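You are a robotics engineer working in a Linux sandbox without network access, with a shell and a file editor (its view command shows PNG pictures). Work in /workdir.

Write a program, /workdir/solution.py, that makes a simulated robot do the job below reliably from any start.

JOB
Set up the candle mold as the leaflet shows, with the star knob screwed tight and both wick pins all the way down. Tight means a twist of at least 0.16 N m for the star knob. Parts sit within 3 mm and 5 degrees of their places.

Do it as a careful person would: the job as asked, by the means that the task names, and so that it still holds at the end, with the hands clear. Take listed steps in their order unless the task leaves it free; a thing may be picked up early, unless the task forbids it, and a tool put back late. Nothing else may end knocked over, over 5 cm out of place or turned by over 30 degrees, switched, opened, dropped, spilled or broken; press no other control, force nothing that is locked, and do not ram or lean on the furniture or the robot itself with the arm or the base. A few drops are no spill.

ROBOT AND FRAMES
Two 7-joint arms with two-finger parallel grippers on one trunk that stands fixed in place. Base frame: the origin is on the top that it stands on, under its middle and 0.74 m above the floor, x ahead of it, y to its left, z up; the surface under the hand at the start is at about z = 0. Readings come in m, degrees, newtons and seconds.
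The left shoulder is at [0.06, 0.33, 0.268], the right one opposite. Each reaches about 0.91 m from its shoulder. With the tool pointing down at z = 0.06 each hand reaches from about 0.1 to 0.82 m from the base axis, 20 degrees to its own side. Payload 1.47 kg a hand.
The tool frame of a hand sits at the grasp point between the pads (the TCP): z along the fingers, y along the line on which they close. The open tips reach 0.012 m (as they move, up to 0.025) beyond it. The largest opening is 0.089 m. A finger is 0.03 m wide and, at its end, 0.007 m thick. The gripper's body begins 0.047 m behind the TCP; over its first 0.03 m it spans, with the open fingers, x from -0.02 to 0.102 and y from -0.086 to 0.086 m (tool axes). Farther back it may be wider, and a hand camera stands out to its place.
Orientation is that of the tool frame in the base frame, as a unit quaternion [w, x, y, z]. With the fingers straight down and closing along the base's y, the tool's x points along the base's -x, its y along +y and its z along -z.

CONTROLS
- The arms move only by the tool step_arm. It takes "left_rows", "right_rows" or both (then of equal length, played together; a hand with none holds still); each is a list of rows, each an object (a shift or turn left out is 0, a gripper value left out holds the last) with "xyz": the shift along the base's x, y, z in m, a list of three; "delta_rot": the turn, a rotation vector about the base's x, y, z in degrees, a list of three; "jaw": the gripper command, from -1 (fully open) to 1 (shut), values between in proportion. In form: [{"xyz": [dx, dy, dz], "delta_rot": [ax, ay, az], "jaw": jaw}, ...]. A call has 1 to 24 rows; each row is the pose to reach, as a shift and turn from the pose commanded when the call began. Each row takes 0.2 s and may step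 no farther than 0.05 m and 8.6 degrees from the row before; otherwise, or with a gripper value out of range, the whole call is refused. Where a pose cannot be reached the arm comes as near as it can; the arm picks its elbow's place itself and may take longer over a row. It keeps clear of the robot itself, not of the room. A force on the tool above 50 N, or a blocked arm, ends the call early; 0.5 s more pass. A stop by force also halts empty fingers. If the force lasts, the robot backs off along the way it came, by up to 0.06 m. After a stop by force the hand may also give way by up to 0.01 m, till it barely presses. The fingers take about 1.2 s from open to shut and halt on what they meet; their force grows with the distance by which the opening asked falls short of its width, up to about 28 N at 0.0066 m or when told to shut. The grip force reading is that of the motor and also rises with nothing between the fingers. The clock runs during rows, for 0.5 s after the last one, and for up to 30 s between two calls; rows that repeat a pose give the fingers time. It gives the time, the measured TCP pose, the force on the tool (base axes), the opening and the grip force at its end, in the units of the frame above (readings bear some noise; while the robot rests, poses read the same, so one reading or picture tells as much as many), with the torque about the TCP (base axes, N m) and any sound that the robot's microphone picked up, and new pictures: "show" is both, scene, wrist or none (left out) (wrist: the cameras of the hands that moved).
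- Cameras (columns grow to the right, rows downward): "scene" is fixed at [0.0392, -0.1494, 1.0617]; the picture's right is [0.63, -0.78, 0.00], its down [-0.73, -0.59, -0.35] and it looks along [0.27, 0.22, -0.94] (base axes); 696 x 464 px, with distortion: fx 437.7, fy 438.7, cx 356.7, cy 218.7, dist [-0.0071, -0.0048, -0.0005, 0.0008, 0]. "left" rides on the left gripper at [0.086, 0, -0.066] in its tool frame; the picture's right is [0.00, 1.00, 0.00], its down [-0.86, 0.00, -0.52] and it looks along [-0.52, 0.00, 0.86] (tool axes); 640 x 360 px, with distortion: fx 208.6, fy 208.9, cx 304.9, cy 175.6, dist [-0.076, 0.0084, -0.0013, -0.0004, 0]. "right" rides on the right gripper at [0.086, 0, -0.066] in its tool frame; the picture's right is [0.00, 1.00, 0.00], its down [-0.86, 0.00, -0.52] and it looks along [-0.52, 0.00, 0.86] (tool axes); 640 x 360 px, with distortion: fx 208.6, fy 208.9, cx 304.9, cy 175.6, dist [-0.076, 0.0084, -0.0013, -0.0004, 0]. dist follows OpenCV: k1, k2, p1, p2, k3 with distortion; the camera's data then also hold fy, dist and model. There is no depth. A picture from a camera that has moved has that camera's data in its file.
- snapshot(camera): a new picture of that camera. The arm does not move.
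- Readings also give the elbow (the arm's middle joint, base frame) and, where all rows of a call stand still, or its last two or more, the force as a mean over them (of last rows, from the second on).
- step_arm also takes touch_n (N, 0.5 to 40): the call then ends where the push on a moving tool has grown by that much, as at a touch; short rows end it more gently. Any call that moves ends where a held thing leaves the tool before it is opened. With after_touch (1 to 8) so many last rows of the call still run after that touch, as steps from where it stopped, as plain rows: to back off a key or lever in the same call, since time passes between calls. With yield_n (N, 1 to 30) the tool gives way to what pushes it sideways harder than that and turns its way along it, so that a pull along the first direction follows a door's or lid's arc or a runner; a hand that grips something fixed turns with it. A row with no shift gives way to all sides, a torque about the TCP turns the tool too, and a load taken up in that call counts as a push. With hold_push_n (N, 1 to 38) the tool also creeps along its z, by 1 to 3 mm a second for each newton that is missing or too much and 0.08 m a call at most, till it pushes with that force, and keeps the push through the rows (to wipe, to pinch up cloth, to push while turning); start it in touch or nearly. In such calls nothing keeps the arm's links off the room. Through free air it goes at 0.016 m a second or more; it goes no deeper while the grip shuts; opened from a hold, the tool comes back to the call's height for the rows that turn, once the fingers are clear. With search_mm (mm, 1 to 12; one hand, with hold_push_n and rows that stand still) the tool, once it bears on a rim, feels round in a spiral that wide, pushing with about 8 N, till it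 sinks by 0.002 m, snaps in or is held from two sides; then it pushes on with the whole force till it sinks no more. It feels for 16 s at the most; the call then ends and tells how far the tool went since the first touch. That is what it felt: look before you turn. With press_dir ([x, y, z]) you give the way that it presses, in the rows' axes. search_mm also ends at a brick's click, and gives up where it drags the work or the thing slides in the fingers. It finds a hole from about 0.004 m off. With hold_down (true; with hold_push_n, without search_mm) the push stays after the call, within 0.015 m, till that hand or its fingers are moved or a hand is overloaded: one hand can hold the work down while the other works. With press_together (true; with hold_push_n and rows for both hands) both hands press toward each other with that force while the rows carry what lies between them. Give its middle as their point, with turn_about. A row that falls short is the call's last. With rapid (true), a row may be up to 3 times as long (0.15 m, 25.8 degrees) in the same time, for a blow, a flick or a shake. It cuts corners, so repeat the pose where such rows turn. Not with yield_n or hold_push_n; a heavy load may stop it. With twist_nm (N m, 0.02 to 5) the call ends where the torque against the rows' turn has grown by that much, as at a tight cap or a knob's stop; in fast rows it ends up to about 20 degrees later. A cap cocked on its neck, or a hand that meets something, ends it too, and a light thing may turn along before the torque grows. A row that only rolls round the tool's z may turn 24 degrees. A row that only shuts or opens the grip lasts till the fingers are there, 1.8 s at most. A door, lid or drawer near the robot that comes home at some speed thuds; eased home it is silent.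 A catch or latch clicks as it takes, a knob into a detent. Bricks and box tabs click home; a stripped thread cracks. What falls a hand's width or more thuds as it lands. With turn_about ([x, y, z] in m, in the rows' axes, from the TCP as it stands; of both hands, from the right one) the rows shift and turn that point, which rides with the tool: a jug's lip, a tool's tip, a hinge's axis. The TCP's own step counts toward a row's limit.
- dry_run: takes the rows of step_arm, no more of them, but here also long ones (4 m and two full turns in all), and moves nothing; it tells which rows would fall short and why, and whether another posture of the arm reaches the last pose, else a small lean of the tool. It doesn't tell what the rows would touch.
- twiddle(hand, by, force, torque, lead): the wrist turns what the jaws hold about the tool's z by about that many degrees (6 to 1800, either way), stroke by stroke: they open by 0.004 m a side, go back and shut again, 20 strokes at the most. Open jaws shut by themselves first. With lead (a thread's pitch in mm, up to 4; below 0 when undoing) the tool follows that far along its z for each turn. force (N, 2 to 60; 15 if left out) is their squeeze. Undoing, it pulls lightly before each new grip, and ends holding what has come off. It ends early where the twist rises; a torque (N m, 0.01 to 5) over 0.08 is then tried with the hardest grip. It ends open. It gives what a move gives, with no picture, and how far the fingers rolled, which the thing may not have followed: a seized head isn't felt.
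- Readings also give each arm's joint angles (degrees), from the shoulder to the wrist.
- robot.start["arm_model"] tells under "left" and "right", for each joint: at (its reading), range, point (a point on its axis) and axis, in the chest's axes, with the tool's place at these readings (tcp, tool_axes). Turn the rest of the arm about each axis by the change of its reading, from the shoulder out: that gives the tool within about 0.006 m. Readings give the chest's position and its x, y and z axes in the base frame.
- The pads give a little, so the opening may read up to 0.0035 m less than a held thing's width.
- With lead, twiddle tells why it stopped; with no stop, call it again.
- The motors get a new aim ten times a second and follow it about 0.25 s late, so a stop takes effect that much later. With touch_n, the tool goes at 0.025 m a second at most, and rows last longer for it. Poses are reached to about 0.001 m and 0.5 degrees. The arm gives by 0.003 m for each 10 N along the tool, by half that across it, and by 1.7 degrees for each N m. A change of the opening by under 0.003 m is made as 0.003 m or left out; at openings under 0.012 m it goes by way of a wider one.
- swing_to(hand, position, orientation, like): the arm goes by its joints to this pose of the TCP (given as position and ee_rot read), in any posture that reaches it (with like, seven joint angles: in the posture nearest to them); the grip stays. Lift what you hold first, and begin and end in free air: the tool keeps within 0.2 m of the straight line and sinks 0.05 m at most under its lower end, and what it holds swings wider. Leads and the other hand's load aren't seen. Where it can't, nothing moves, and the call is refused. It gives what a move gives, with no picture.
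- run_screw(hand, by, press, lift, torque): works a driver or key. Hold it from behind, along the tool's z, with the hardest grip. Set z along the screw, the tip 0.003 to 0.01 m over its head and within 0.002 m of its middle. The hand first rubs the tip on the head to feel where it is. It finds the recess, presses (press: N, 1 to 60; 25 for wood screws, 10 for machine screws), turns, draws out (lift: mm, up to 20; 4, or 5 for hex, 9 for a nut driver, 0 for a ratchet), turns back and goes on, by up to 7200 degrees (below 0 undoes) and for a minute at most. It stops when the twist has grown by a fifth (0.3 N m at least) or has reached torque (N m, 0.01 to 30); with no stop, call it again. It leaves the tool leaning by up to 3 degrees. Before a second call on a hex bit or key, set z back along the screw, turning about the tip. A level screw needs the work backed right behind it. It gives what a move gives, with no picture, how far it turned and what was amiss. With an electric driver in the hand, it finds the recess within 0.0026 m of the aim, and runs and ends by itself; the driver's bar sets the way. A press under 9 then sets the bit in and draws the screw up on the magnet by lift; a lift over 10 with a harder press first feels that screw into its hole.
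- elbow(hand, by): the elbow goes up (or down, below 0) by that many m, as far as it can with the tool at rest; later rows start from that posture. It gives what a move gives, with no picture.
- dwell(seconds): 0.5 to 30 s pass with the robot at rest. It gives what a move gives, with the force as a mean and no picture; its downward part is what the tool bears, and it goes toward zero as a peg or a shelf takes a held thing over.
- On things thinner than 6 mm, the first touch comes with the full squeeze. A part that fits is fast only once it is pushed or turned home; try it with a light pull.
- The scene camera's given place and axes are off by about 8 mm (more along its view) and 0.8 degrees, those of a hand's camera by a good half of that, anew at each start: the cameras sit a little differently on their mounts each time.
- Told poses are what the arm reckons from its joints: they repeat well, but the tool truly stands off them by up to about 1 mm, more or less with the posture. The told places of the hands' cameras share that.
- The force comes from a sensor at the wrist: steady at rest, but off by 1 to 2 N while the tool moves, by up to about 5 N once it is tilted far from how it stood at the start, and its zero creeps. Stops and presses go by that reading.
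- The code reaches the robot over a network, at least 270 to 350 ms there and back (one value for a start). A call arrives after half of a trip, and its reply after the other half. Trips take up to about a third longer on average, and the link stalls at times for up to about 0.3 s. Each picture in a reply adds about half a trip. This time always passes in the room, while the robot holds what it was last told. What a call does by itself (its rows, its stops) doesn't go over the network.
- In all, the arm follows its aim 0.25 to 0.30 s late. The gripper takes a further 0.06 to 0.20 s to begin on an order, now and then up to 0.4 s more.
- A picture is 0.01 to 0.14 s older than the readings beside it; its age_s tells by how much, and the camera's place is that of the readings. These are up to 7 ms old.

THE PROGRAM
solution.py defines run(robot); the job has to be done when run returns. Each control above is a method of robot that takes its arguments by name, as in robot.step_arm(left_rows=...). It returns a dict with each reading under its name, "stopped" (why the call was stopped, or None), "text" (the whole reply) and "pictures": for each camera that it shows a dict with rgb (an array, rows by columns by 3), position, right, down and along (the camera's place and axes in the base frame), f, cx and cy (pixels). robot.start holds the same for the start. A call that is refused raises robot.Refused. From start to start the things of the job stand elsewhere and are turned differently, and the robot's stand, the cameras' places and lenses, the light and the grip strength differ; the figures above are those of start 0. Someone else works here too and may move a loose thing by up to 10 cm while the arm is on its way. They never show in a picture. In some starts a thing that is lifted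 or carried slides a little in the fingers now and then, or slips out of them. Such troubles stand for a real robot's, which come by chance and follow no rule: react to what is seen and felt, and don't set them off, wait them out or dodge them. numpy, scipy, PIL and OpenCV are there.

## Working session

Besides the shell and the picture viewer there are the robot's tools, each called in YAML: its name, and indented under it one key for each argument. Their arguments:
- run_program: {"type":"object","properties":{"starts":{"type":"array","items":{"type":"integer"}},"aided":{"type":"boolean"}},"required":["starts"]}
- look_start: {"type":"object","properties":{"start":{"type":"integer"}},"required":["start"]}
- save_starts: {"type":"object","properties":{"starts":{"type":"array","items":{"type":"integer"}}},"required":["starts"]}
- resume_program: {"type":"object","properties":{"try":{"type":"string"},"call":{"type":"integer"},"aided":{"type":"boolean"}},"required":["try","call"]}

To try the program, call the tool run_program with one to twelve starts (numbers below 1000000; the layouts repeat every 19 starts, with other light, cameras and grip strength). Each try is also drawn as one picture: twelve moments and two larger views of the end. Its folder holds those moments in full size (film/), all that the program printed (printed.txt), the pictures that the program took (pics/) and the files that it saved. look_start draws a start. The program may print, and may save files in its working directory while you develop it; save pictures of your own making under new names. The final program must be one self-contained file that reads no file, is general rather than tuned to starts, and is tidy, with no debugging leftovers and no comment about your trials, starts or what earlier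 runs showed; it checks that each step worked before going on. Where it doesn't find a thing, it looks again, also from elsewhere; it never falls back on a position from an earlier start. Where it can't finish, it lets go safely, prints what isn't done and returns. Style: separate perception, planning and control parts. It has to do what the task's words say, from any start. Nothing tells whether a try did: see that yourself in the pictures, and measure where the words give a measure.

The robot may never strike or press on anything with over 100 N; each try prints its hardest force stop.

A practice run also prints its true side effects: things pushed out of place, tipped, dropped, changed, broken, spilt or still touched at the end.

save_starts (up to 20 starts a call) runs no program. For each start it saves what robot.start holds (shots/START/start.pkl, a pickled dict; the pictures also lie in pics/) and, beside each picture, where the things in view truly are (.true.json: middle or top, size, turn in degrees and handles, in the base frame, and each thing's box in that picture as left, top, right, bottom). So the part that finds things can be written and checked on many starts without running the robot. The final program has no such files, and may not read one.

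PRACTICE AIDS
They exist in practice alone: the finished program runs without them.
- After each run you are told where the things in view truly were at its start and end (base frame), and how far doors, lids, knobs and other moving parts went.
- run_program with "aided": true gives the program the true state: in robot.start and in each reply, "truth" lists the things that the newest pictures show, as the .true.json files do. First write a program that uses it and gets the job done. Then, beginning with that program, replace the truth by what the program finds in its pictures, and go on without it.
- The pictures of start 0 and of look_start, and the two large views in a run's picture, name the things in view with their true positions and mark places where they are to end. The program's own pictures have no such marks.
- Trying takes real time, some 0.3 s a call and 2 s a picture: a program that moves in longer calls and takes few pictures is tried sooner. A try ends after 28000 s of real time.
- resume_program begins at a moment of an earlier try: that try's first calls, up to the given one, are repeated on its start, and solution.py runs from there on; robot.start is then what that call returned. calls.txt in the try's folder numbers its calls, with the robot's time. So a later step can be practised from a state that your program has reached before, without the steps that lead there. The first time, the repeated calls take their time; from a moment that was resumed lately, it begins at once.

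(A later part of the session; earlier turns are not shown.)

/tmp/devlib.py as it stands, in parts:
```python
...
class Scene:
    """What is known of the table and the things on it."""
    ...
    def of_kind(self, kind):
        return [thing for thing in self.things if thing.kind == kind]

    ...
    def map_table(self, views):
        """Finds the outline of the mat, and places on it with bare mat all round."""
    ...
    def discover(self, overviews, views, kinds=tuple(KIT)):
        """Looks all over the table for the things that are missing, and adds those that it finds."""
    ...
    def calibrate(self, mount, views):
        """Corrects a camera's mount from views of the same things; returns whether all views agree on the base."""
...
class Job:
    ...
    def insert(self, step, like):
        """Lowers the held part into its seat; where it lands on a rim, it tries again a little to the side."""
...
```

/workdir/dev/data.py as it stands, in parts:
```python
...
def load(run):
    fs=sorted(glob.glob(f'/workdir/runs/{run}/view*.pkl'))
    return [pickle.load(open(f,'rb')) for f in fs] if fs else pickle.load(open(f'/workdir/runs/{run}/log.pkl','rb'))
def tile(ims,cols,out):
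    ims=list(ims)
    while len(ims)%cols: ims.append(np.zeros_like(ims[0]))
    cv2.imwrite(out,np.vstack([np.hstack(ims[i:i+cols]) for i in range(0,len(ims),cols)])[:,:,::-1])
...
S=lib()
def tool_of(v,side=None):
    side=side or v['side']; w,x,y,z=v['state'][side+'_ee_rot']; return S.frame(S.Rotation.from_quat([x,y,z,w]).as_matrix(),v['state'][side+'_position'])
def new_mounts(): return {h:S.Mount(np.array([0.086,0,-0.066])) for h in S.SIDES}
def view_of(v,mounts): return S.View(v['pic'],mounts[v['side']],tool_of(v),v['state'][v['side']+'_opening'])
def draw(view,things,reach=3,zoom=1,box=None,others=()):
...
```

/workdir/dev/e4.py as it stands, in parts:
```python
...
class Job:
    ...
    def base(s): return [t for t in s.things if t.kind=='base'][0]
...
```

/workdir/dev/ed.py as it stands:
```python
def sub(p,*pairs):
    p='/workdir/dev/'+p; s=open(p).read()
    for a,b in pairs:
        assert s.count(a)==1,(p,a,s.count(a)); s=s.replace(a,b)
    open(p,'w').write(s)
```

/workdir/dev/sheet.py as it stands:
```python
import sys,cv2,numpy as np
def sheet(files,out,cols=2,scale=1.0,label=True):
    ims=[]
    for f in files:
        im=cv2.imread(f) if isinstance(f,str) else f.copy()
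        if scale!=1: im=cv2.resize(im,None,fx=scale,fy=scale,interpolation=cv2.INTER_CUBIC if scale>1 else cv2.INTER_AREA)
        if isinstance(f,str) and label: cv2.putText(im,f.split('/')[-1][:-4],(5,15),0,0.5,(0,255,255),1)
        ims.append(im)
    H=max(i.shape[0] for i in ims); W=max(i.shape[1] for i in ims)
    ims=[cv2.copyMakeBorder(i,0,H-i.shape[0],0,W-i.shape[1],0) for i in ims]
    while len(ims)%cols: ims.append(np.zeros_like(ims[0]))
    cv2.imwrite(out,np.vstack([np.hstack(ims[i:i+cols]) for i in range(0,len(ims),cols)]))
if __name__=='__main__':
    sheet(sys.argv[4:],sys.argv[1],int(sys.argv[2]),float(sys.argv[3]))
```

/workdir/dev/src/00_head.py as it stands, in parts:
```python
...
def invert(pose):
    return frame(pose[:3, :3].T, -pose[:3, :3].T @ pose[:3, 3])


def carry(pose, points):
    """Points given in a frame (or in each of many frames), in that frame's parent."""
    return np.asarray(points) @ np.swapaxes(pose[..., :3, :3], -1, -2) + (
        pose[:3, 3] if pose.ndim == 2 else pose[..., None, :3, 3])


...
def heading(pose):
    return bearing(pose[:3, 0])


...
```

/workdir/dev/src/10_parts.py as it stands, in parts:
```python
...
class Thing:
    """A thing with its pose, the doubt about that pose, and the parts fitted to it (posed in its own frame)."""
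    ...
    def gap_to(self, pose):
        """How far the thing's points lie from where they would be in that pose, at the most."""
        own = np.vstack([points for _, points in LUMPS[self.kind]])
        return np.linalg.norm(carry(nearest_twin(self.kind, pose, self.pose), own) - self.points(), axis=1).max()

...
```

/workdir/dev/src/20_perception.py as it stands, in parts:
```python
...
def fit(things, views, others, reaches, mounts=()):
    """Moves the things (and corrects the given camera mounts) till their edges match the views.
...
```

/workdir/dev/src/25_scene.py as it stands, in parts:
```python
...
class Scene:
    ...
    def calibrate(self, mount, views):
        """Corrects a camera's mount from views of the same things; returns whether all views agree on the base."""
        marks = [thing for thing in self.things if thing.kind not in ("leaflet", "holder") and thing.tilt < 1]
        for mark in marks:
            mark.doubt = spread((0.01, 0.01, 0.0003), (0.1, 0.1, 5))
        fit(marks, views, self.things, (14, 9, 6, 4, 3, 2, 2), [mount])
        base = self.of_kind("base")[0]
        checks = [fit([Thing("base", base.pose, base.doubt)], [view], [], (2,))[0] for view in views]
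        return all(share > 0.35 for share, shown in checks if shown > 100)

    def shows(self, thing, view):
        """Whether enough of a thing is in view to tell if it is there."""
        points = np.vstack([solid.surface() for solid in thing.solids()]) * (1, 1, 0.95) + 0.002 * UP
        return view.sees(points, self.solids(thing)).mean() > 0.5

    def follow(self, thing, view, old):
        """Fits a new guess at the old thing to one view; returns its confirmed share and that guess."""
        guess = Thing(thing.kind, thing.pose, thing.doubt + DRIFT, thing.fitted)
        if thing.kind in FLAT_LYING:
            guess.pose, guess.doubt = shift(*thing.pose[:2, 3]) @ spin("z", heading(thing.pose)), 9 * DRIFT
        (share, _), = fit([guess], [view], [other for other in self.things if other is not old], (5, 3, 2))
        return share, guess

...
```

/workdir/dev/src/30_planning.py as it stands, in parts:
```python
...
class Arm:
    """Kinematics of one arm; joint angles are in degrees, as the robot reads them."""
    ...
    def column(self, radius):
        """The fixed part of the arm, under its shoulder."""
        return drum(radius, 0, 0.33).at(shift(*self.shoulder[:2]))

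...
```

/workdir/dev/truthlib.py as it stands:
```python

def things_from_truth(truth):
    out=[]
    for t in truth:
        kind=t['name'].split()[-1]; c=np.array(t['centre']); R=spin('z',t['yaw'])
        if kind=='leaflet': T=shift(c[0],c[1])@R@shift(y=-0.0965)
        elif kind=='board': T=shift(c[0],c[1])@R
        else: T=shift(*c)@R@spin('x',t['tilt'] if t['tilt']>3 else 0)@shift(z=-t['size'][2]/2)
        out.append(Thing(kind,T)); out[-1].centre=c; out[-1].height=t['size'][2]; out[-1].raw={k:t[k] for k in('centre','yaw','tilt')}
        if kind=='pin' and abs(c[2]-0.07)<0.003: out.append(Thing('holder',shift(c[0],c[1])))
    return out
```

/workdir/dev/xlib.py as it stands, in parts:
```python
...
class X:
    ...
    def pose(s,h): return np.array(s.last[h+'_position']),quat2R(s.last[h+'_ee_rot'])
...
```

```bash
cd /workdir/dev; cat replay.py; cat s12.py; cat > /tmp/c1.py <<'E'
import sys; sys.path.insert(0,'/workdir/dev')
from data import *
V=load('025_start100'); M=new_mounts(); start=pickle.load(open('/workdir/shots/100/start.pkl','rb'))
arms={h:S.Arm(h,start) for h in S.SIDES}
sc=S.Scene([a.column(0.065) for a in arms.values()])
views=[view_of(v,M) for v in V[:7]]
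sc.map_table(views[:4]); sc.discover(views[:4],views[:4],("leaflet", "base", "board", "seal", "yoke"))
for t in sc.things: print(t.kind,t.pose[:3,3],S.heading(t.pose),t.tilt)
print(sc.calibrate(M['left'],views[2:7])); print(M['left'].pose)
b=sc.of_kind('base')[0]
print([S.fit([S.Thing('base',b.pose,b.doubt)],[v],[],(2,))[0] for v in views[2:7]])
for t in sc.things: print(t.kind,t.pose[:3,3],S.heading(t.pose),t.tilt)
tile([draw(v,[t for t in sc.things if t.kind!='leaflet'],2,others=sc.things) for v in views[1:7]],2,'/tmp/a.png')
E
export OMP_NUM_THREADS=1; python3 /tmp/c1.py
```

```text
"""Replays the survey of a real run from its pickled views: gives scene, mounts."""
from data import *
import re
def replay(run):
    V=load(run); L=open(f'/workdir/runs/{run}/log.txt').read(); n=len(re.findall(r'view\d+',L[:L.index('<< survey')]))
    start=pickle.load(open('/workdir/shots/%d/start.pkl'%(int(run.split('start')[1])%19),'rb'))
    arms={h:S.Arm(h,start) for h in S.SIDES}; sc=S.Scene([a.column(0.065) for a in arms.values()]); M=new_mounts()
    for h in S.SIDES: M[h].place=next(S.carry(S.invert(tool_of(v)),v['pic']['position']) for v in V if v['side']==h)
    W=[view_of(v,M) for v in V]; ov=W[:4]; sc.map_table(ov); sc.discover(ov,ov,("leaflet","base","board","seal","yoke"))
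    for h in S.SIDES: sc.calibrate(M[h],[w for w in W[:n] if w.mount is M[h]])
    sc.start_anew(ov,W[:n])
    return V,W,sc,M,n,arms
from replay import *
import time,p7
for run in sys.argv[1:] or sorted(r.split('/')[-1] for r in glob.glob('/workdir/runs/01[27]*')):
    if run=='017_start44': continue
    t0=time.time(); V,W,sc,M,n,arms=replay(run); tr=p7.truth_of(V[:n]); T=[t for t in S.things_from_truth(tr) if t.kind=='leaflet'][0]
    print(run,'L%.1f'%(sc.of_kind('leaflet')[0].gap_to(T.pose)*1000),p7.report(sc,tr,[k for k in S.KIT if k!='leaflet']),'%.0fs'%(time.time()-t0),flush=True)
leaflet [ 0.5983 -0.1292  0.    ] 168.57098261016577 0.013464500524713955
base [0.5131 0.0542 0.0001] 2.672651175278475 0.004233949222489544
board [0.7227 0.0409 0.    ] -0.3084849836997551 0.019587563370524037
board [ 0.275   0.0473 -0.0001] 0.8317491137795273 0.010036876306176536
seal [0.6797 0.0956 0.009 ] -0.1102014081723145 0.0003260520531870035
seal [0.3178 0.0999 0.009 ] 0.7023673118733282 0.001521132434561896
yoke [ 0.72   -0.0292  0.009 ] 0.3735106100326602 0.013465299790396285
False
[[ 1.     -0.0048  0.0015 -0.0012]
 [ 0.0048  1.      0.005  -0.0027]
 [-0.0016 -0.005   1.     -0.007 ]
 [ 0.      0.      0.      1.    ]]
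[(np.float64(0.1703123701869068), 200), (np.float64(0.7086821707695283), 155), (np.float64(0.8411914611942068), 308), (np.float64(0.8341379760583179), 313), (np.float64(0.855768065946447), 309)]
leaflet [ 0.5983 -0.1292  0.    ] 168.57098261016577 0.013464500524713955
base [0.5183 0.0529 0.0004] 2.508090727296108 0.03339571223227224
board [ 0.723   0.0394 -0.0003] -0.1769767036628412 0.010359554387208215
board [ 0.2743  0.0404 -0.0002] -0.023386203048744735 0.02307266320907014
seal [0.681  0.0936 0.0089] 0.2762221839325826 0.0006521159265938922
seal [0.3162 0.0951 0.0089] -0.06357648562588257 0.002648014844960326
yoke [ 0.7224 -0.0328  0.009 ] -0.230799592841383 0.018525223688315082
```

View /tmp/a.png

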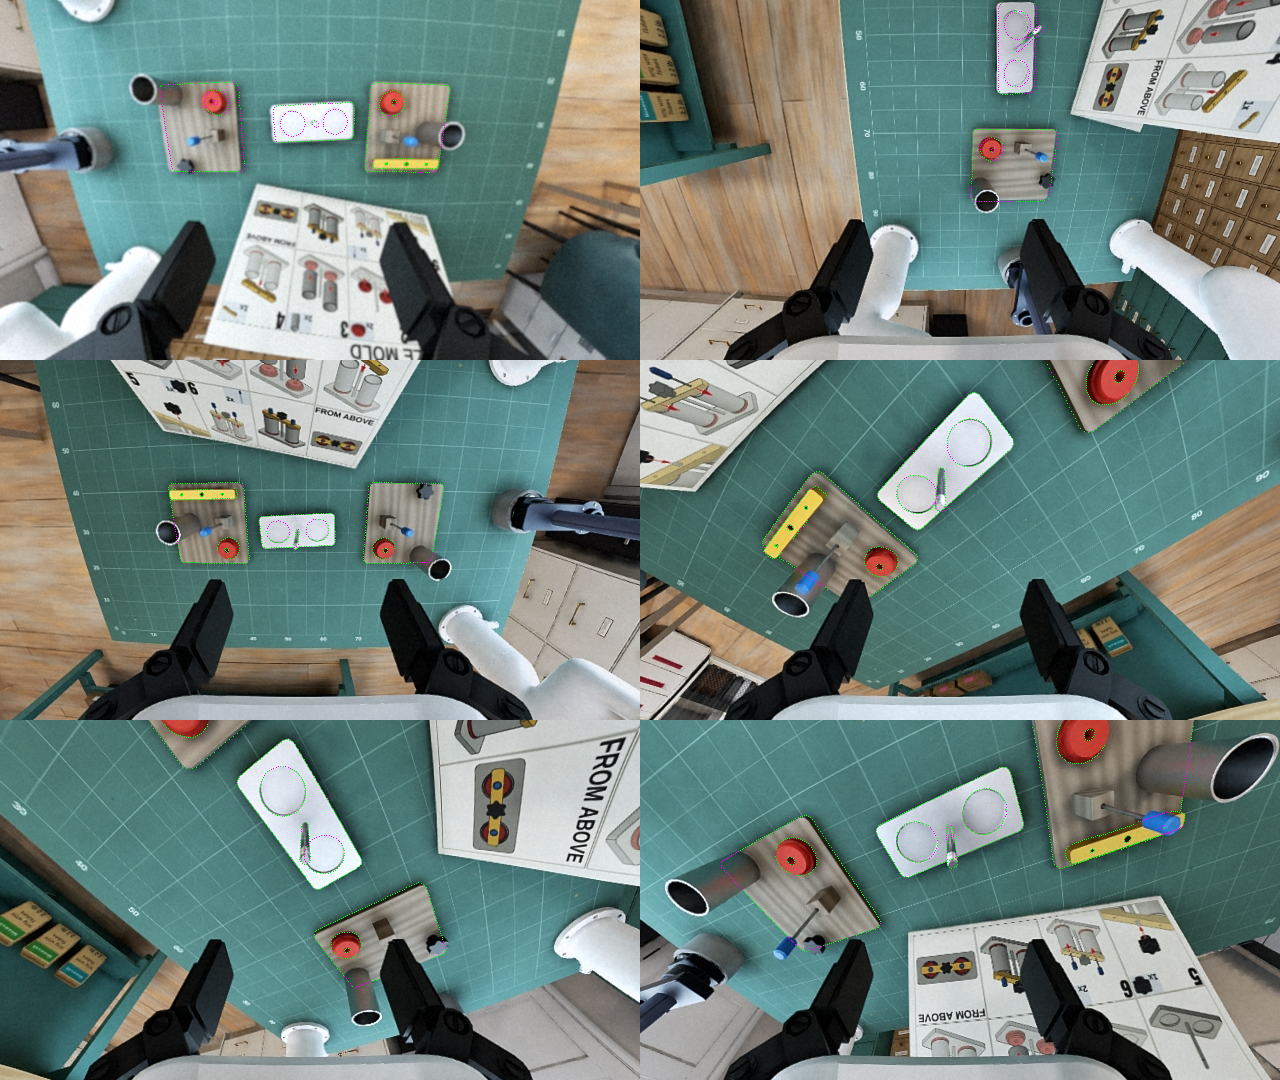

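```bash
cd /workdir/dev; cat > c2.py <<'E'
from data import *
for run in sys.argv[1:]:
    import re
    V=[pickle.load(open(f,'rb')) for f in sorted(glob.glob(f'/workdir/runs/{run}/view*.pkl'))[:10]]
    start=pickle.load(open('/workdir/shots/%d/start.pkl'%(int(run.split('start')[1])%19),'rb'))
    arms={h:S.Arm(h,start) for h in S.SIDES}; sc=S.Scene([a.column(0.065) for a in arms.values()]); M=new_mounts()
    for h in S.SIDES: M[h].place=next(S.carry(S.invert(tool_of(v)),v['pic']['position']) for v in V if v['side']==h)
    W=[view_of(v,M) for v in V]; ov=W[:4]; sc.map_table(ov); sc.discover(ov,ov,("base","board","seal","yoke"))
    out=[]
    for h in S.SIDES:
        ws=[w for w in W if w.mount is M[h]]; sc.calibrate(M[h],ws); b=sc.of_kind('base')[0]
        for w in ws:
            s0,n=S.fit([S.Thing('base',b.pose,b.doubt)],[w],[],(2,))[0]
            g=S.Thing('base',b.pose,9*S.DRIFT); s1,_=S.fit([g],[w],[],(5,3,2))[0]
            out.append('%.2f/%.2f/%.1f'%(s0,s1,b.gap_to(g.pose)*1000) if n>100 else '-')
    print(run[4:],' '.join(out),flush=True)
E
export OMP_NUM_THREADS=1; cd /workdir/runs; A=$(ls -d 024*); B=$(ls -d 025*); cd ../dev; (python3 c2.py $A > /tmp/ca.txt 2>&1 &); python3 c2.py $B > /tmp/cb.txt 2>&1; sleep 8; cat /tmp/ca.txt /tmp/cb.txt
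```

```text
start64 0.68/0.68/0.5 0.59/0.61/1.0 0.78/0.78/0.2 0.81/0.81/0.3 0.78/0.79/0.4 0.67/0.67/0.6 0.66/0.67/0.4 0.80/0.81/0.4 0.76/0.79/0.6 0.83/0.84/0.3
start65 0.75/0.76/0.6 0.63/0.64/1.1 0.84/0.85/0.5 0.86/0.87/0.2 0.82/0.83/0.4 0.66/0.67/0.6 0.66/0.67/0.6 0.80/0.80/0.2 0.79/0.80/0.4 0.81/0.81/0.2
start66 0.71/0.71/0.3 0.75/0.78/0.8 0.79/0.79/0.2 0.83/0.83/0.2 0.76/0.76/0.1 0.81/0.82/0.4 0.78/0.78/0.2 0.85/0.86/0.3 0.85/0.85/0.2 0.84/0.83/0.2
start67 0.72/0.74/0.9 0.58/0.71/2.1 0.85/0.85/0.2 0.72/0.79/1.1 0.82/0.82/0.2 0.64/0.65/0.7 0.66/0.67/0.5 0.80/0.80/0.3 0.82/0.82/0.3 0.80/0.81/0.4
start68 0.73/0.73/0.2 0.78/0.81/1.1 0.80/0.80/0.1 0.82/0.82/0.2 0.77/0.77/0.2 0.80/0.81/0.8 0.79/0.79/0.3 0.85/0.85/0.1 0.84/0.85/0.2 0.81/0.82/0.3
start70 0.73/0.73/0.4 0.79/0.79/0.5 0.82/0.82/0.4 0.83/0.84/0.1 0.82/0.82/0.2 0.79/0.80/0.4 0.79/0.79/0.3 0.87/0.87/0.2 0.84/0.84/0.2 0.84/0.84/0.1
start71 0.73/0.73/0.3 0.61/0.62/1.0 0.82/0.84/0.5 0.85/0.85/0.2 0.83/0.84/0.3 0.72/0.72/0.5 0.72/0.73/0.4 0.86/0.86/0.2 0.83/0.84/0.4 0.86/0.87/0.3
start72 0.68/0.69/0.6 0.58/0.61/1.4 0.81/0.81/0.2 0.78/0.78/0.3 0.80/0.81/0.3 0.68/0.69/0.1 0.71/0.71/0.1 0.83/0.83/0.0 0.82/0.82/0.2 0.84/0.84/0.1
start73 0.63/0.63/0.2 0.72/0.72/0.2 0.82/0.82/0.1 0.81/0.81/0.1 0.82/0.82/0.1 0.63/0.63/0.4 0.64/0.67/1.0 0.76/0.76/0.2 0.78/0.78/0.2 0.80/0.79/0.2
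start74 0.69/0.69/0.4 0.66/0.70/1.1 0.74/0.75/0.3 0.78/0.78/0.1 0.75/0.75/0.2 0.81/0.82/0.4 0.73/0.73/0.4 0.85/0.85/0.2 0.83/0.83/0.2 0.84/0.84/0.1
start75 0.65/0.66/0.9 0.54/0.58/1.4 0.79/0.79/0.3 0.76/0.77/0.4 0.70/0.76/1.0 0.73/0.73/0.3 0.74/0.76/0.7 0.86/0.86/0.2 0.84/0.85/0.3 0.84/0.84/0.2
start76 0.65/0.68/1.2 0.56/0.62/1.7 0.80/0.80/0.2 0.79/0.79/0.2 0.81/0.82/0.3 0.70/0.71/0.7 0.70/0.71/0.5 0.83/0.84/0.2 0.85/0.85/0.3 0.85/0.85/0.1
start100 0.59/0.68/1.4 0.68/0.75/1.7 0.83/0.83/0.3 0.82/0.83/0.5 0.85/0.85/0.4 0.63/0.68/0.9 0.59/0.59/0.3 0.60/0.60/0.2 0.61/0.61/0.3 0.60/0.60/0.2
start101 0.74/0.75/0.4 0.79/0.81/0.7 0.78/0.79/0.3 0.81/0.82/0.2 0.77/0.77/0.1 0.77/0.79/0.5 0.70/0.70/0.2 0.82/0.82/0.2 0.86/0.86/0.1 0.82/0.82/0.2
start102 0.65/0.66/0.9 0.59/0.62/1.1 0.80/0.80/0.3 0.80/0.81/0.3 0.74/0.77/0.6 0.69/0.71/0.6 0.68/0.69/0.5 0.81/0.81/0.4 0.71/0.81/1.0 0.83/0.84/0.4
start103 0.68/0.69/0.3 0.58/0.59/1.1 0.81/0.82/0.2 0.78/0.78/0.2 0.79/0.80/0.3 0.65/0.64/0.5 0.63/0.64/0.4 0.77/0.77/0.2 0.77/0.79/0.4 0.79/0.80/0.2
start104 0.70/0.70/0.2 0.72/0.75/0.7 0.79/0.79/0.1 0.80/0.80/0.2 0.77/0.77/0.2 0.76/0.76/0.1 0.73/0.74/0.3 0.86/0.86/0.1 0.82/0.83/0.2 0.83/0.84/0.1
start105 0.77/0.77/0.3 0.63/0.64/0.6 0.83/0.83/0.3 0.80/0.81/0.5 0.83/0.84/0.3 0.68/0.70/0.8 0.68/0.68/0.3 0.79/0.80/0.2 0.83/0.83/0.2 0.82/0.82/0.1
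start106 0.70/0.70/0.1 0.72/0.75/1.0 0.76/0.78/0.5 0.78/0.79/0.3 0.75/0.75/0.2 0.76/0.76/0.4 0.71/0.71/0.2 0.82/0.82/0.2 0.77/0.77/0.2 0.80/0.80/0.2
start108 0.71/0.72/0.3 0.73/0.78/1.3 0.78/0.78/0.2 0.80/0.80/0.3 0.75/0.76/0.4 0.79/0.79/0.5 0.75/0.75/0.3 0.86/0.86/0.5 0.84/0.85/0.4 0.83/0.84/0.4
start109 0.69/0.69/0.4 0.61/0.63/0.9 0.81/0.81/0.2 0.81/0.82/0.4 0.80/0.81/0.3 0.76/0.76/0.2 0.76/0.76/0.2 0.85/0.85/0.1 0.83/0.84/0.2 0.87/0.87/0.1
start110 0.70/0.70/0.7 0.58/0.60/1.2 0.81/0.81/0.2 0.79/0.79/0.3 0.81/0.81/0.2 0.75/0.75/0.4 0.73/0.74/0.5 0.87/0.87/0.4 0.86/0.86/0.1 0.86/0.86/0.2
start111 0.66/0.68/0.7 0.74/0.74/0.3 0.83/0.83/0.2 0.82/0.83/0.3 0.87/0.87/0.2 0.68/0.68/0.3 0.73/0.75/0.7 0.79/0.79/0.4 0.81/0.83/0.5 0.83/0.83/0.1
start112 0.71/0.73/0.8 0.68/0.77/1.4 0.79/0.80/0.2 0.83/0.83/0.1 0.76/0.76/0.1 0.80/0.81/0.4 0.77/0.77/0.2 0.88/0.88/0.2 0.85/0.85/0.1 0.85/0.85/0.0
```

```bash
cd /workdir/dev; python3 - <<'E'
from ed import sub
sub('src/25_scene.py',('''        checks = [fit([Thing("base", base.pose, base.doubt)], [view], [], (2,))[0] for view in views]
        return all(share > 0.35 for share, shown in checks if shown > 100)
''','''        checks = [self.follow(base, view, base) for view in views if self.shows(base, view)]
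        return all(share > 0.35 and base.gap_to(guess.pose) < 0.007 for share, guess in checks)
'''))
E
cat >> /tmp/c1.py <<'E'
for v in views[2:7]:
    s,g=sc.follow(b,v,b); print(sc.shows(b,v),s,b.gap_to(g.pose))
E
export OMP_NUM_THREADS=1; python3 /tmp/c1.py | tail -20; cd ..; grep -n "take\|!!" runs/025_start112/log.txt | cut -c1-150
```

```text
seal [0.3178 0.0999 0.009 ] 0.7023673118733282 0.001521132434561896
yoke [ 0.72   -0.0292  0.009 ] 0.3735106100326602 0.013465299790396285
True
[[ 1.     -0.0048  0.0015 -0.0012]
 [ 0.0048  1.      0.005  -0.0027]
 [-0.0016 -0.005   1.     -0.007 ]
 [ 0.      0.      0.      1.    ]]
[(np.float64(0.1703123701869068), 200), (np.float64(0.7086821707695283), 155), (np.float64(0.8411914611942068), 308), (np.float64(0.8341379760583179), 313), (np.float64(0.855768065946447), 309)]
leaflet [ 0.5983 -0.1292  0.    ] 168.57098261016577 0.013464500524713955
base [0.5183 0.0529 0.0004] 2.508090727296108 0.03339571223227224
board [ 0.723   0.0394 -0.0003] -0.1769767036628412 0.010359554387208215
board [ 0.2743  0.0404 -0.0002] -0.023386203048744735 0.02307266320907014
seal [0.681  0.0936 0.0089] 0.2762221839325826 0.0006521159265938922
seal [0.3162 0.0951 0.0089] -0.06357648562588257 0.002648014844960326
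yoke [ 0.7224 -0.0328  0.009 ] -0.230799592841383 0.018525223688315082
True 0.6724843068743666 0.004352955392607623
True 0.742127852728085 0.001162548934179915
True 0.8426546247088686 0.0003926873880079704
True 0.8365939985803685 0.00041382731765336343
True 0.8574493463388518 0.00037523206507367765
31:>> take ('pi:r60*', 5.9)
62:>> take ('se:r0', 2.1)
108:>> take ('se:l0', 2.6)
157:>> take ('tu:l0', 0.5)
203:>> take ('tu:r-40', 4.8)
214:!! look_at Moved things at the tube are not as they were
215:!! take Moved things at the tube are not as they were
219:>> take ('tu:r-40', 4.7)
243:!! look_at Moved things at the base are not as they were
244:!! sight Moved things at the base are not as they were
245:!! insert Moved things at the base are not as they were
246:!! deliver Moved things at the base are not as they were
263:!! look_at Moved things at the base are not as they were
264:!! sight Moved things at the base are not as they were
265:!! insert Moved things at the base are not as they were
266:!! deliver Moved things at the base are not as they were
298:>> take ('yo:r0', 2.6)
345:>> take ('kn:r10*', 3.7)
375:>> take ('kn:r0', 0.8)
433:>> take ('pi:l0', 1.2)
483:!! deliver Trouble the pin does not sit in its place
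487:>> take ('pi:r0', 1.2)
539:>> take ('pi:r-90*', 5.4)
569:>> take ('pi:l-90*', 5.3)
601:>> take ('pi:l-90*', 5.2)
630:>> take ('pi:r-60', 10.3)
```

```bash
cd /workdir; sed -n '219,297p;433,490p' runs/025_start112/log.txt | cut -c1-190
```

```text
>> take ('tu:r-40', 4.7)
   c118 t250 swing r   -> [813.3, -9.1, 175.4] F[0.1, 0.0, -0.3] Tz-0.02 op67.5/0 
>> look_at 
   c119 view36
<< look_at ('tube', None, 0.37)
   c120 t253 step_ r 3x xyz=[0.0, 0.0, -115.2]  -> [814.0, -8.9, 60.9] F[0.0, 0.4, -0.6] Tz-0.07 op67.5/0 
>> look_at 
   c121 view37
<< look_at ('tube', None, 0.38)
   c122 t258 step_ r 7x xyz=[28.0, 3.7, -27.4] delta_rot=[0.02, -1.59, -0.0] {'touch_n': 5} -> [841.4, -4.2, 32.1] F[0.3, 0.1, -0.9] Tz-0.03 op67.5/0 
   c123 t260 step_ r 1x jaw=1.0  -> [841.7, -4.4, 32.2] F[0.2, -0.6, -0.4] Tz0.07 op48.4/24 
   c124 t262 step_ r 5x xyz=[0.0, 0.0, 148.9] delta_rot=[-0.02, 1.59, 0.0]  -> [841.2, -4.8, 181.3] F[0.0, 0.1, -1.5] Tz-0.04 op48.4/23 
   c125 view38
>> check_hold 
<< check_hold (None, [0.28, 0.32, 0.36, 0.43])
>> deliver 
   c126 t265 swing r   -> [682.7, -29.7, 225.9] F[0.1, 0.3, -1.9] Tz0.0 op48.4/24 
   c127 t267 swing r   -> [525.4, -55.3, 221.1] F[1.3, -0.7, -1.4] Tz0.0 op48.4/24 
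>> insert 
>> sight 
>> look_at 
   c128 view39
>> check_hold 
<< check_hold (None, [0.51, 0.51, 0.51, 0.5])
!! look_at Moved things at the base are not as they were
!! sight Moved things at the base are not as they were
!! insert Moved things at the base are not as they were
!! deliver Moved things at the base are not as they were
>> deliver 
   c129 t269 swing r   -> [524.5, -55.3, 220.8] F[1.0, -0.5, -1.3] Tz0.03 op48.4/24 
>> insert 
>> sight 
>> look_at 
   c130 view40
>> check_hold 
<< check_hold (None, [0.48, 0.48, 0.48, 0.47])
<< look_at ('base', None, 0.65)
<< sight ([524.5, -54.8, 96.3], [43.9, 0.9, 62.8])
   c131 t272 step_ r 8x xyz=[-0.0, 0.5, -107.0] delta_rot=[0.12, -0.12, 0.13]  -> [524.8, -54.6, 113.6] F[0.9, -0.4, -1.1] Tz0.04 op48.4/23 
>> sight 
>> look_at 
   c132 view41
>> check_hold 
<< check_hold (None, [0.52, 0.52, 0.52, 0.51])
!! look_at Moved things at the base are not as they were
!! sight Moved things at the base are not as they were
!! insert Moved things at the base are not as they were
!! deliver Moved things at the base are not as they were
   c133 t275 step_ r 4x xyz=[0.0, -0.5, 107.0] delta_rot=[-0.12, 0.12, -0.13]  -> [524.1, -55.1, 221.7] F[1.1, -0.2, -1.2] Tz0.06 op48.4/23 
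>> deliver 
   c134 t277 swing r   -> [525.2, -53.1, 221.3] F[0.8, -0.8, -0.8] Tz-0.02 op48.4/24 
>> insert 
>> sight 
>> look_at 
   c135 view42
>> check_hold 
<< check_hold (None, [0.52, 0.52, 0.53, 0.52])
<< look_at ('base', None, 0.65)
<< sight ([524.5, -53.0, 96.2], [43.8, 1.0, 62.7])
   c136 t280 step_ r 8x xyz=[-0.7, 0.6, -107.1] delta_rot=[-0.12, 0.07, 0.1]  -> [524.9, -53.2, 114.9] F[0.9, -0.4, -1.0] Tz0.02 op48.4/24 
>> sight 
>> look_at 
   c137 view43
>> check_hold 
<< check_hold (None, [0.51, 0.51, 0.52, 0.52])
<< look_at ('base', None, 0.71)
<< sight ([525.1, -53.9, 96.2], [43.8, 0.9, 62.7])
   c138 t282 step_ r 1x xyz=[0.6, -0.9, -6.9] delta_rot=[-0.07, 0.02, -0.05]  -> [525.3, -54.6, 108.0] F[1.3, -0.7, -0.7] Tz0.0 op48.4/24 
>> lower 
   c139 t285 step_ r 14x xyz=[0.0, 0.0, -13.8] {'touch_n': 3} -> [525.4, -54.3, 97.3] F[0.9, -0.9, 0.5] Tz-0.02 op48.4/24 stopped in row 14 (right hand): the force on the tool changed by as 
   c140 t287 step_ r 3x xyz=[0.0, 0.0, 0.0] {'hold_push_n': 5} -> [525.6, -54.3, 97.2] F[0.7, -1.2, 3.8] Tz0.02 op48.4/24 
<< lower 1.0
   c141 t289 step_ r 1x jaw=-0.5  -> [525.7, -54.3, 97.2] F[1.4, -0.9, 0.0] Tz-0.02 op66.9/0 
   c142 t290 step_ r 3x xyz=[25.2, -6.7, 30.4]  -> [550.1, -61.4, 124.7] F[1.1, -0.7, -0.4] Tz-0.01 op66.9/0 
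   c143 view44
report tube 0.48 [0.5, 0.1, -0.5] 1.1
   c144 t292 step_ r 2x xyz=[0.2, 1.0, 50.3] delta_rot=[0.28, -0.36, 0.02]  -> [550.3, -60.1, 175.3] F[1.0, -0.8, -0.1] Tz-0.03 op66.9/0 
>> fetch 
<< fetch 123
>> take ('pi:l0', 1.2)
   c211 t535 step_ l 1x jaw=0.28  -> [199.7, 600.3, 400.4] F[0.7, 0.2, 0.1] Tz0.01 op32.5/0 
   c212 t538 swing r   -> [201.4, -599.9, 399.4] F[0.6, 0.0, -0.7] Tz0.01 op50.1/0 
   c213 t541 swing l   -> [470.2, 344.4, 425.9] F[0.7, 0.0, -0.1] Tz0.0 op32.5/0 
   c214 t544 swing l   -> [318.1, -25.4, 189.2] F[0.7, 0.3, -0.1] Tz0.0 op32.5/0 
>> look_at 
   c215 view62
<< look_at ('pin', None, 0.83)
   c216 t546 step_ l 1x xyz=[-0.0, -0.0, -15.0]  -> [317.7, -25.2, 174.2] F[0.5, 0.3, -0.1] Tz0.01 op32.5/0 
>> look_at 
   c217 view63
<< look_at ('pin', None, 0.81)
   c218 t551 step_ l 6x xyz=[2.3, -3.0, -39.8] delta_rot=[0.24, 0.69, -0.08] {'touch_n': 5} -> [320.7, -28.5, 134.8] F[0.5, 0.3, 0.1] Tz0.01 op32.5/0 
   c219 t552 step_ l 1x jaw=1.0  -> [320.7, -28.5, 134.6] F[0.8, 0.4, 0.3] Tz0.01 op14.0/24 
   c220 t554 step_ l 5x xyz=[0.0, 0.0, 134.3] delta_rot=[-0.24, -0.69, 0.08]  -> [320.3, -27.8, 269.0] F[0.6, 0.1, -0.2] Tz0.0 op14.0/24 
   c221 view64
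>> check_hold 
<< check_hold (None, [0.5, 0.53, 0.53, 0.53])
>> deliver 
   c222 t557 swing l   -> [430.5, -50.9, 268.8] F[0.5, 0.1, -0.3] Tz0.01 op14.0/24 
>> insert 
>> sight 
>> look_at 
   c223 view65
>> check_hold 
<< check_hold (None, [0.6, 0.6, 0.6, 0.6])
<< look_at ('base', None, 0.71)
report yoke 0.88 [0.0, 0.3, -0.1] 0.1
<< sight ([430.1, -50.9, 144.9], [-0.3, 1.1, 124.1])
   c224 t559 step_ l 1x xyz=[0.3, 0.4, -3.2] delta_rot=[-0.09, 0.27, -0.04]  -> [429.7, -50.7, 266.0] F[0.6, 0.3, -0.2] Tz0.02 op14.0/24 
>> sight 
>> look_at 
   c225 view66
>> check_hold 
<< check_hold (None, [0.6, 0.58, 0.59, 0.59])
<< look_at ('base', None, 0.72)
report yoke 0.87 [0.0, 0.3, -0.1] 0.1
<< sight ([430.0, -51.0, 144.9], [-0.1, 1.1, 124.2])
   c226 t561 step_ l 3x xyz=[-0.1, -0.1, -22.0] delta_rot=[0.09, 0.08, 0.02]  -> [429.7, -50.7, 243.7] F[0.7, 0.3, 0.0] Tz0.01 op14.0/24 
>> lower 
   c227 t564 step_ l 9x xyz=[0.0, 0.0, -8.0] {'touch_n': 3} -> [429.9, -51.2, 236.4] F[0.9, -0.6, -0.1] Tz0.02 op14.0/24 
   c228 t569 step_ l 21x xyz=[0.0, 0.0, -83.5] {'touch_n': 3} -> [430.7, -50.7, 158.3] F[3.2, 0.8, -1.5] Tz0.01 op14.0/24 stopped in row 21 (left hand): the force on the tool changed by as m
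   c229 t571 step_ l 3x xyz=[0.0, 0.0, 0.0] {'hold_push_n': 5} -> [430.6, -50.8, 154.8] F[3.5, 0.0, 0.9] Tz0.01 op14.0/24 
   c230 t573 step_ l 12x xyz=[0.0, 0.0, -11.9] {'touch_n': 3} -> [430.9, -50.9, 151.8] F[2.0, 0.9, 0.5] Tz0.01 op14.0/24 stopped in row 6 (left hand): the force on the tool changed by as muc
   c231 t574 step_ l 3x xyz=[0.0, 0.0, 0.0] {'hold_push_n': 5} -> [430.8, -50.9, 151.8] F[2.4, 1.7, 4.7] Tz0.01 op14.0/24 
<< lower 6.9
   c232 t576 step_ l 1x jaw=0.28  -> [430.9, -50.9, 151.7] F[0.8, 0.0, -0.1] Tz0.02 op31.6/0 
   c233 t578 step_ l 3x xyz=[-0.0, -0.3, 40.0]  -> [429.3, -51.2, 188.2] F[0.7, 0.0, -0.3] Tz0.01 op31.6/0 
   c234 view67
report pin 0.96 [-0.0, 0.1, 7.2] 0.0
!! deliver Trouble the pin does not sit in its place
   c235 t579 step_ l 1x xyz=[0.3, -0.3, 14.4] delta_rot=[-0.19, -0.3, -0.09]  -> [430.0, -51.5, 202.1] F[0.7, 0.1, -0.1] Tz0.0 op31.6/0 
>> fetch 
<< fetch 134
>> take ('pi:r0', 1.2)
   c236 t582 step_ r 1x jaw=0.28  -> [199.4, -600.4, 399.6] F[0.5, 0.1, -0.7] Tz0.01 op31.9/0 
   c237 t585 swing l   -> [470.3, 369.1, 425.9] F[0.6, 0.3, 0.0] Tz0.02 op31.6/0 
   c238 t587 swing l   -> [199.4, 599.4, 399.8] F[0.6, 0.4, 0.0] Tz0.01 op31.6/0 
```

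```bash
cd /workdir; sed -n '490,700p' runs/025_start112/log.txt | grep -v "check_hold\|look_at\|view" | cut -c1-170
```

```text
   c238 t587 swing l   -> [199.4, 599.4, 399.8] F[0.6, 0.4, 0.0] Tz0.01 op31.6/0 
   c239 t590 swing r   -> [430.5, -52.3, 206.8] F[0.8, -0.1, -0.3] Tz0.01 op31.9/0 
   c241 t593 step_ r 1x xyz=[-0.0, 0.0, -15.0]  -> [430.7, -52.0, 192.0] F[0.5, -0.5, -1.0] Tz0.01 op31.9/0 
   c243 t597 step_ r 7x xyz=[-2.6, 1.4, -39.9] delta_rot=[0.06, -0.02, 0.2] {'touch_n': 5} -> [428.1, -49.6, 151.4] F[0.4, -0.6, -0.6] Tz0.01 op31.9/0 
   c244 t599 step_ r 1x jaw=1.0  -> [428.0, -49.4, 152.5] F[0.6, 0.9, -0.8] Tz0.01 op14.0/24 
   c245 t600 step_ r 4x xyz=[0.0, 0.0, 121.0] delta_rot=[-0.06, 0.02, -0.2]  -> [428.6, -50.2, 273.1] F[0.5, -0.1, -0.9] Tz0.01 op14.0/24 
>> deliver 
   c247 t602 swing r   -> [429.8, -50.3, 268.4] F[0.7, -0.3, -0.6] Tz0.01 op14.0/24 
>> insert 
>> sight 
report yoke 0.96 [-0.1, 0.1, -0.0] 0.1
<< sight ([429.4, -48.6, 146.4], [0.3, -0.9, 125.6])
   c249 t604 step_ r 1x xyz=[-0.1, 1.6, -1.1] delta_rot=[-0.41, 0.44, -0.15]  -> [429.5, -48.8, 267.5] F[0.4, -0.5, -0.9] Tz0.01 op14.0/24 
>> sight 
report yoke 0.95 [-0.1, 0.2, -0.0] 0.1
<< sight ([429.5, -48.5, 146.5], [0.6, -0.7, 125.7])
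   c251 t606 step_ r 3x xyz=[0.0, 0.1, -21.9] delta_rot=[-0.08, 0.13, -0.02]  -> [429.5, -48.5, 245.1] F[0.6, -0.2, -1.0] Tz0.01 op14.0/24 
>> lower 
   c252 t609 step_ r 9x xyz=[0.0, 0.0, -8.0] {'touch_n': 3} -> [429.5, -48.7, 237.7] F[0.4, -0.1, -0.3] Tz0.01 op14.0/24 
   c253 t614 step_ r 21x xyz=[0.0, 0.0, -83.2] {'touch_n': 3} -> [429.6, -48.3, 153.9] F[0.4, 0.1, -0.9] Tz0.01 op14.0/24 
   c254 t617 step_ r 10x xyz=[0.0, 0.0, -9.4] {'touch_n': 3} -> [429.8, -48.3, 147.5] F[0.4, 0.0, -0.6] Tz0.01 op14.0/24 stopped in row 10 (right hand): the force on the 
   c255 t618 step_ r 3x xyz=[0.0, 0.0, 0.0] {'hold_push_n': 5} -> [429.8, -47.9, 145.9] F[-3.6, -3.1, 7.3] Tz0.0 op14.0/23 
<< lower -0.6
   c256 t620 step_ r 1x jaw=0.28  -> [429.8, -47.9, 145.9] F[0.1, -0.1, -0.5] Tz0.01 op31.6/0 
   c257 t622 step_ r 3x xyz=[0.1, 0.4, 40.0]  -> [429.6, -48.0, 182.0] F[0.3, -0.3, -0.4] Tz0.0 op31.6/0 
report pin 0.98 [0.0, 0.3, -0.6] 0.1
   c259 t623 step_ r 1x xyz=[-0.2, -2.1, 20.4] delta_rot=[0.54, -0.34, 0.08]  -> [429.5, -50.2, 202.1] F[0.0, -0.3, -0.7] Tz0.01 op31.6/0 
>> fetch 
<< fetch 143
>> take ('pi:r-90*', 5.4)
   c260 t632 swing r   -> [487.3, -161.9, 175.5] F[0.8, -0.4, -0.9] Tz0.01 op31.6/0 
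   c262 t635 step_ r 3x xyz=[0.0, -0.0, -104.9]  -> [486.8, -162.2, 70.2] F[0.6, 0.3, -0.7] Tz0.01 op31.6/0 
   c264 t638 step_ r 6x xyz=[0.5, 1.4, -39.6] delta_rot=[0.15, -0.09, 0.05] {'touch_n': 5} -> [486.9, -160.2, 30.4] F[0.3, -0.1, -0.4] Tz0.01 op31.6/0 
   c265 t640 step_ r 1x jaw=1.0  -> [487.9, -160.7, 30.3] F[0.5, -0.3, -0.6] Tz0.01 op13.7/24 
   c266 t642 step_ r 5x xyz=[0.0, 0.0, 145.3] delta_rot=[-0.15, 0.09, -0.05]  -> [487.3, -160.6, 176.0] F[0.6, -0.4, -1.0] Tz0.01 op13.7/25 
>> deliver 
>> set_down 
   c268 t645 swing r   -> [424.4, -157.6, 175.7] F[0.9, -0.3, -0.9] Tz0.01 op13.7/24 
   c270 t647 step_ r 4x xyz=[-0.2, -0.1, -137.0]  -> [423.4, -158.1, 37.6] F[0.3, -0.2, -0.8] Tz0.01 op13.7/24 
   c271 t650 step_ r 12x xyz=[0.0, 0.0, -12.0] {'touch_n': 3} -> [424.3, -157.4, 30.4] F[0.3, -0.5, -0.4] Tz0.01 op13.7/24 stopped in row 11 (right hand): the force on th
   c272 t652 step_ r 1x jaw=0.28  -> [424.3, -157.4, 30.4] F[0.4, -0.7, -0.5] Tz0.0 op31.9/0 
   c273 t653 step_ r 2x xyz=[0.8, -1.3, 40.0]  -> [425.3, -158.9, 70.0] F[0.8, 0.0, -0.9] Tz0.0 op31.9/0 
   c274 t655 step_ r 3x xyz=[-0.0, 0.0, 104.6] delta_rot=[0.09, 0.01, -0.17]  -> [424.6, -158.9, 174.7] F[0.5, -0.2, -1.4] Tz0.0 op31.9/0 
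>> search 
>> fetch 
<< fetch 151
>> take ('pi:l-90*', 5.3)
   c276 t664 swing r   -> [199.6, -600.3, 399.6] F[0.7, -0.1, -0.6] Tz0.01 op31.9/0 
   c277 t666 swing l   -> [472.2, 330.7, 426.3] F[0.7, 0.1, 0.0] Tz0.0 op31.6/0 
   c278 t669 swing l   -> [425.4, -159.6, 175.9] F[0.8, 0.0, -0.1] Tz0.01 op31.6/0 
   c280 t672 step_ l 3x xyz=[0.0, -0.0, -105.2]  -> [423.7, -160.9, 70.3] F[0.9, -0.1, -0.2] Tz0.02 op31.6/0 
   c282 t676 step_ l 6x xyz=[0.3, -1.3, -40.0] delta_rot=[2.65, 0.96, 0.02] {'touch_n': 5} -> [424.0, -161.6, 29.9] F[0.9, -0.1, -0.6] Tz0.02 op31.6/0 
   c283 t677 step_ l 1x jaw=1.0  -> [424.2, -161.7, 30.4] F[0.9, -0.2, -0.3] Tz0.02 op13.7/24 
   c284 t679 step_ l 5x xyz=[0.0, 0.0, 146.7] delta_rot=[-2.65, -0.96, -0.02]  -> [424.2, -161.6, 176.5] F[0.9, 0.0, -0.8] Tz0.01 op13.7/24 
>> deliver 
>> set_down 
   c286 t681 swing l   -> [443.4, -155.3, 176.7] F[0.6, -0.1, -0.3] Tz0.01 op13.7/24 
   c288 t684 step_ l 4x xyz=[0.1, 0.1, -137.1] delta_rot=[0.0, 0.01, -0.08]  -> [443.9, -154.4, 39.5] F[0.6, 0.0, -0.3] Tz0.02 op13.7/24 
   c289 t687 step_ l 12x xyz=[0.0, 0.0, -12.0] {'touch_n': 3} -> [444.2, -154.9, 29.9] F[0.9, -0.2, 0.2] Tz0.02 op13.7/25 stopped in row 12 (left hand): the force on the 
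   c290 t689 step_ l 1x jaw=0.28  -> [444.2, -154.8, 29.8] F[0.7, 0.0, 0.3] Tz0.01 op31.9/0 
   c291 t690 step_ l 2x xyz=[0.8, -2.3, 39.9]  -> [444.7, -157.0, 68.8] F[0.9, 0.1, -0.5] Tz0.01 op31.6/0 
   c292 t691 step_ l 3x xyz=[-0.7, -0.2, 105.3] delta_rot=[0.07, -0.03, 0.26]  -> [443.6, -157.4, 174.2] F[0.8, 0.1, -0.7] Tz0.01 op31.6/0 
>> search 
>> fetch 
<< fetch 156
>> take ('pi:l-90*', 5.2)
   c295 t698 step_ l 3x xyz=[-0.0, -1.5, -105.1] delta_rot=[-0.31, 0.06, -0.27]  -> [443.6, -159.3, 69.9] F[0.9, 0.0, -0.1] Tz0.01 op31.9/0 
   c297 t701 step_ l 7x xyz=[-0.2, 2.2, -40.0] delta_rot=[1.36, 0.45, -0.01] {'touch_n': 5} -> [443.4, -156.8, 30.4] F[0.8, 0.1, 0.0] Tz0.02 op31.6/0 
   c298 t703 step_ l 1x jaw=1.0  -> [443.4, -156.5, 30.1] F[0.8, -0.1, 0.1] Tz0.02 op13.7/24 
   c299 t705 step_ l 5x xyz=[0.0, 0.0, 146.2] delta_rot=[-1.36, -0.45, 0.01]  -> [443.5, -156.2, 175.3] F[1.1, -0.1, -0.7] Tz0.02 op13.7/25 
>> deliver 
>> set_down 
   c301 t707 swing l   -> [462.7, -182.7, 176.9] F[0.7, -0.1, -0.2] Tz0.01 op13.7/24 
   c303 t709 step_ l 4x xyz=[24.9, -31.4, -137.1] delta_rot=[0.01, -0.01, 0.1]  -> [487.3, -213.8, 38.8] F[1.1, 0.0, -0.5] Tz0.02 op13.7/24 
   c304 t713 step_ l 12x xyz=[0.0, 0.0, -12.0] {'touch_n': 3} -> [487.7, -214.5, 29.9] F[0.8, 0.0, 0.7] Tz0.02 op13.7/24 stopped in row 12 (left hand): the force on the t
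   c305 t714 step_ l 1x jaw=0.28  -> [487.7, -214.5, 29.9] F[0.7, 0.0, 0.0] Tz0.02 op31.9/0 
   c306 t716 step_ l 3x xyz=[0.8, -2.1, 39.9]  -> [487.9, -216.2, 69.3] F[0.6, 0.0, -0.4] Tz0.01 op31.6/0 
   c307 t717 step_ l 3x xyz=[-25.3, 31.7, 105.2] delta_rot=[0.04, 0.02, -0.36]  -> [463.2, -185.2, 175.5] F[0.7, -0.1, 0.3] Tz0.01 op31.9/0 
>> search 
>> fetch 
<< fetch 160
>> take ('pi:r-60', 10.3)
   c309 t724 swing l   -> [471.4, 343.8, 426.3] F[0.8, 0.1, 0.0] Tz0.0 op31.9/0 
   c310 t726 swing l   -> [199.3, 599.5, 399.8] F[0.5, 0.0, 0.3] Tz-0.01 op31.9/0 
   c311 t729 swing r   -> [480.0, -194.8, 174.7] F[-0.6, -0.4, -0.9] Tz0.05 op31.9/0 
   c313 t732 step_ r 3x xyz=[0.0, 0.0, -107.7]  -> [480.3, -195.0, 66.8] F[0.2, -0.5, -1.1] Tz0.0 op31.9/0 
   c315 t735 step_ r 7x xyz=[5.7, -14.4, -35.4] delta_rot=[0.74, 0.48, 0.24] {'touch_n': 5} -> [485.8, -210.1, 31.6] F[-0.6, -0.5, -0.8] Tz0.06 op31.9/0 
   c316 t737 step_ r 1x jaw=1.0  -> [485.5, -209.6, 31.9] F[-0.1, -0.9, -0.7] Tz0.03 op13.7/24 
   c317 t739 step_ r 5x xyz=[0.0, 0.0, 146.2] delta_rot=[-0.74, -0.48, -0.24]  -> [485.2, -209.5, 178.6] F[-0.1, -0.9, -0.8] Tz0.04 op13.7/24 
>> deliver 
   c319 t743 swing r   -> [537.1, -73.0, 280.2] F[1.6, -0.4, -0.8] Tz0.11 op13.7/24 
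   c320 t744 swing r   -> [537.7, -73.0, 255.1] F[1.2, 0.1, 0.3] Tz0.13 op13.7/24 
>> insert 
>> sight 
report yoke 0.87 [-0.4, 1.2, 0.2] 0.0
<< sight ([536.6, -66.0, 133.3], [77.4, -0.4, 84.8])
   c322 t746 step_ r 1x xyz=[-0.3, 7.0, -0.6] delta_rot=[-4.08, -4.21, -0.19]  -> [537.3, -66.1, 254.2] F[1.7, -0.4, -0.5] Tz0.11 op13.7/24 
>> sight 
report yoke 0.9 [0.2, 0.4, 0.0] 0.1
<< sight ([537.5, -66.5, 131.1], [82.7, -0.5, 77.0])
   c324 t748 step_ r 4x xyz=[0.8, -0.4, -24.2] delta_rot=[3.19, 4.02, 0.37]  -> [537.9, -66.7, 230.6] F[1.7, -0.8, -0.6] Tz0.08 op13.7/24 
>> lower 
   c325 t751 step_ r 9x xyz=[0.0, 0.0, -8.0] {'touch_n': 3} -> [537.8, -66.8, 222.2] F[1.8, -0.1, -0.8] Tz0.16 op13.7/24 
   c326 t755 step_ r 17x xyz=[0.0, 0.0, -67.1] {'touch_n': 3} -> [537.5, -66.7, 154.5] F[1.3, -0.4, -0.2] Tz0.09 op13.7/23 
   c327 t758 step_ r 10x xyz=[0.0, 0.0, -9.4] {'touch_n': 3} -> [537.6, -66.7, 145.6] F[1.2, -0.3, -0.4] Tz0.09 op13.7/24 
   c328 t760 step_ r 3x xyz=[0.0, 0.0, 0.0] {'hold_push_n': 5} -> [537.9, -66.6, 143.9] F[-0.1, -1.7, 5.8] Tz0.13 op13.7/24 
<< lower -3.2
   c329 t761 step_ r 1x jaw=0.28  -> [537.8, -66.7, 143.8] F[1.3, -0.5, 0.0] Tz0.08 op31.6/0 
   c330 t763 step_ r 2x xyz=[26.9, -21.7, 20.1]  -> [564.2, -88.8, 160.8] F[1.1, 0.0, -0.3] Tz0.1 op31.9/0 
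report pin 0.99 [-0.0, -0.0, 0.3] 0.0
   c332 t764 step_ r 1x xyz=[-0.4, -6.1, 23.5] delta_rot=[0.88, 0.5, -0.12]  -> [564.0, -94.2, 183.3] F[1.5, -0.4, -0.7] Tz0.12 op31.6/0 
   c333 t767 swing r   -> [199.4, -600.2, 399.9] F[0.5, 0.0, -1.0] Tz0.01 op31.6/0 
```

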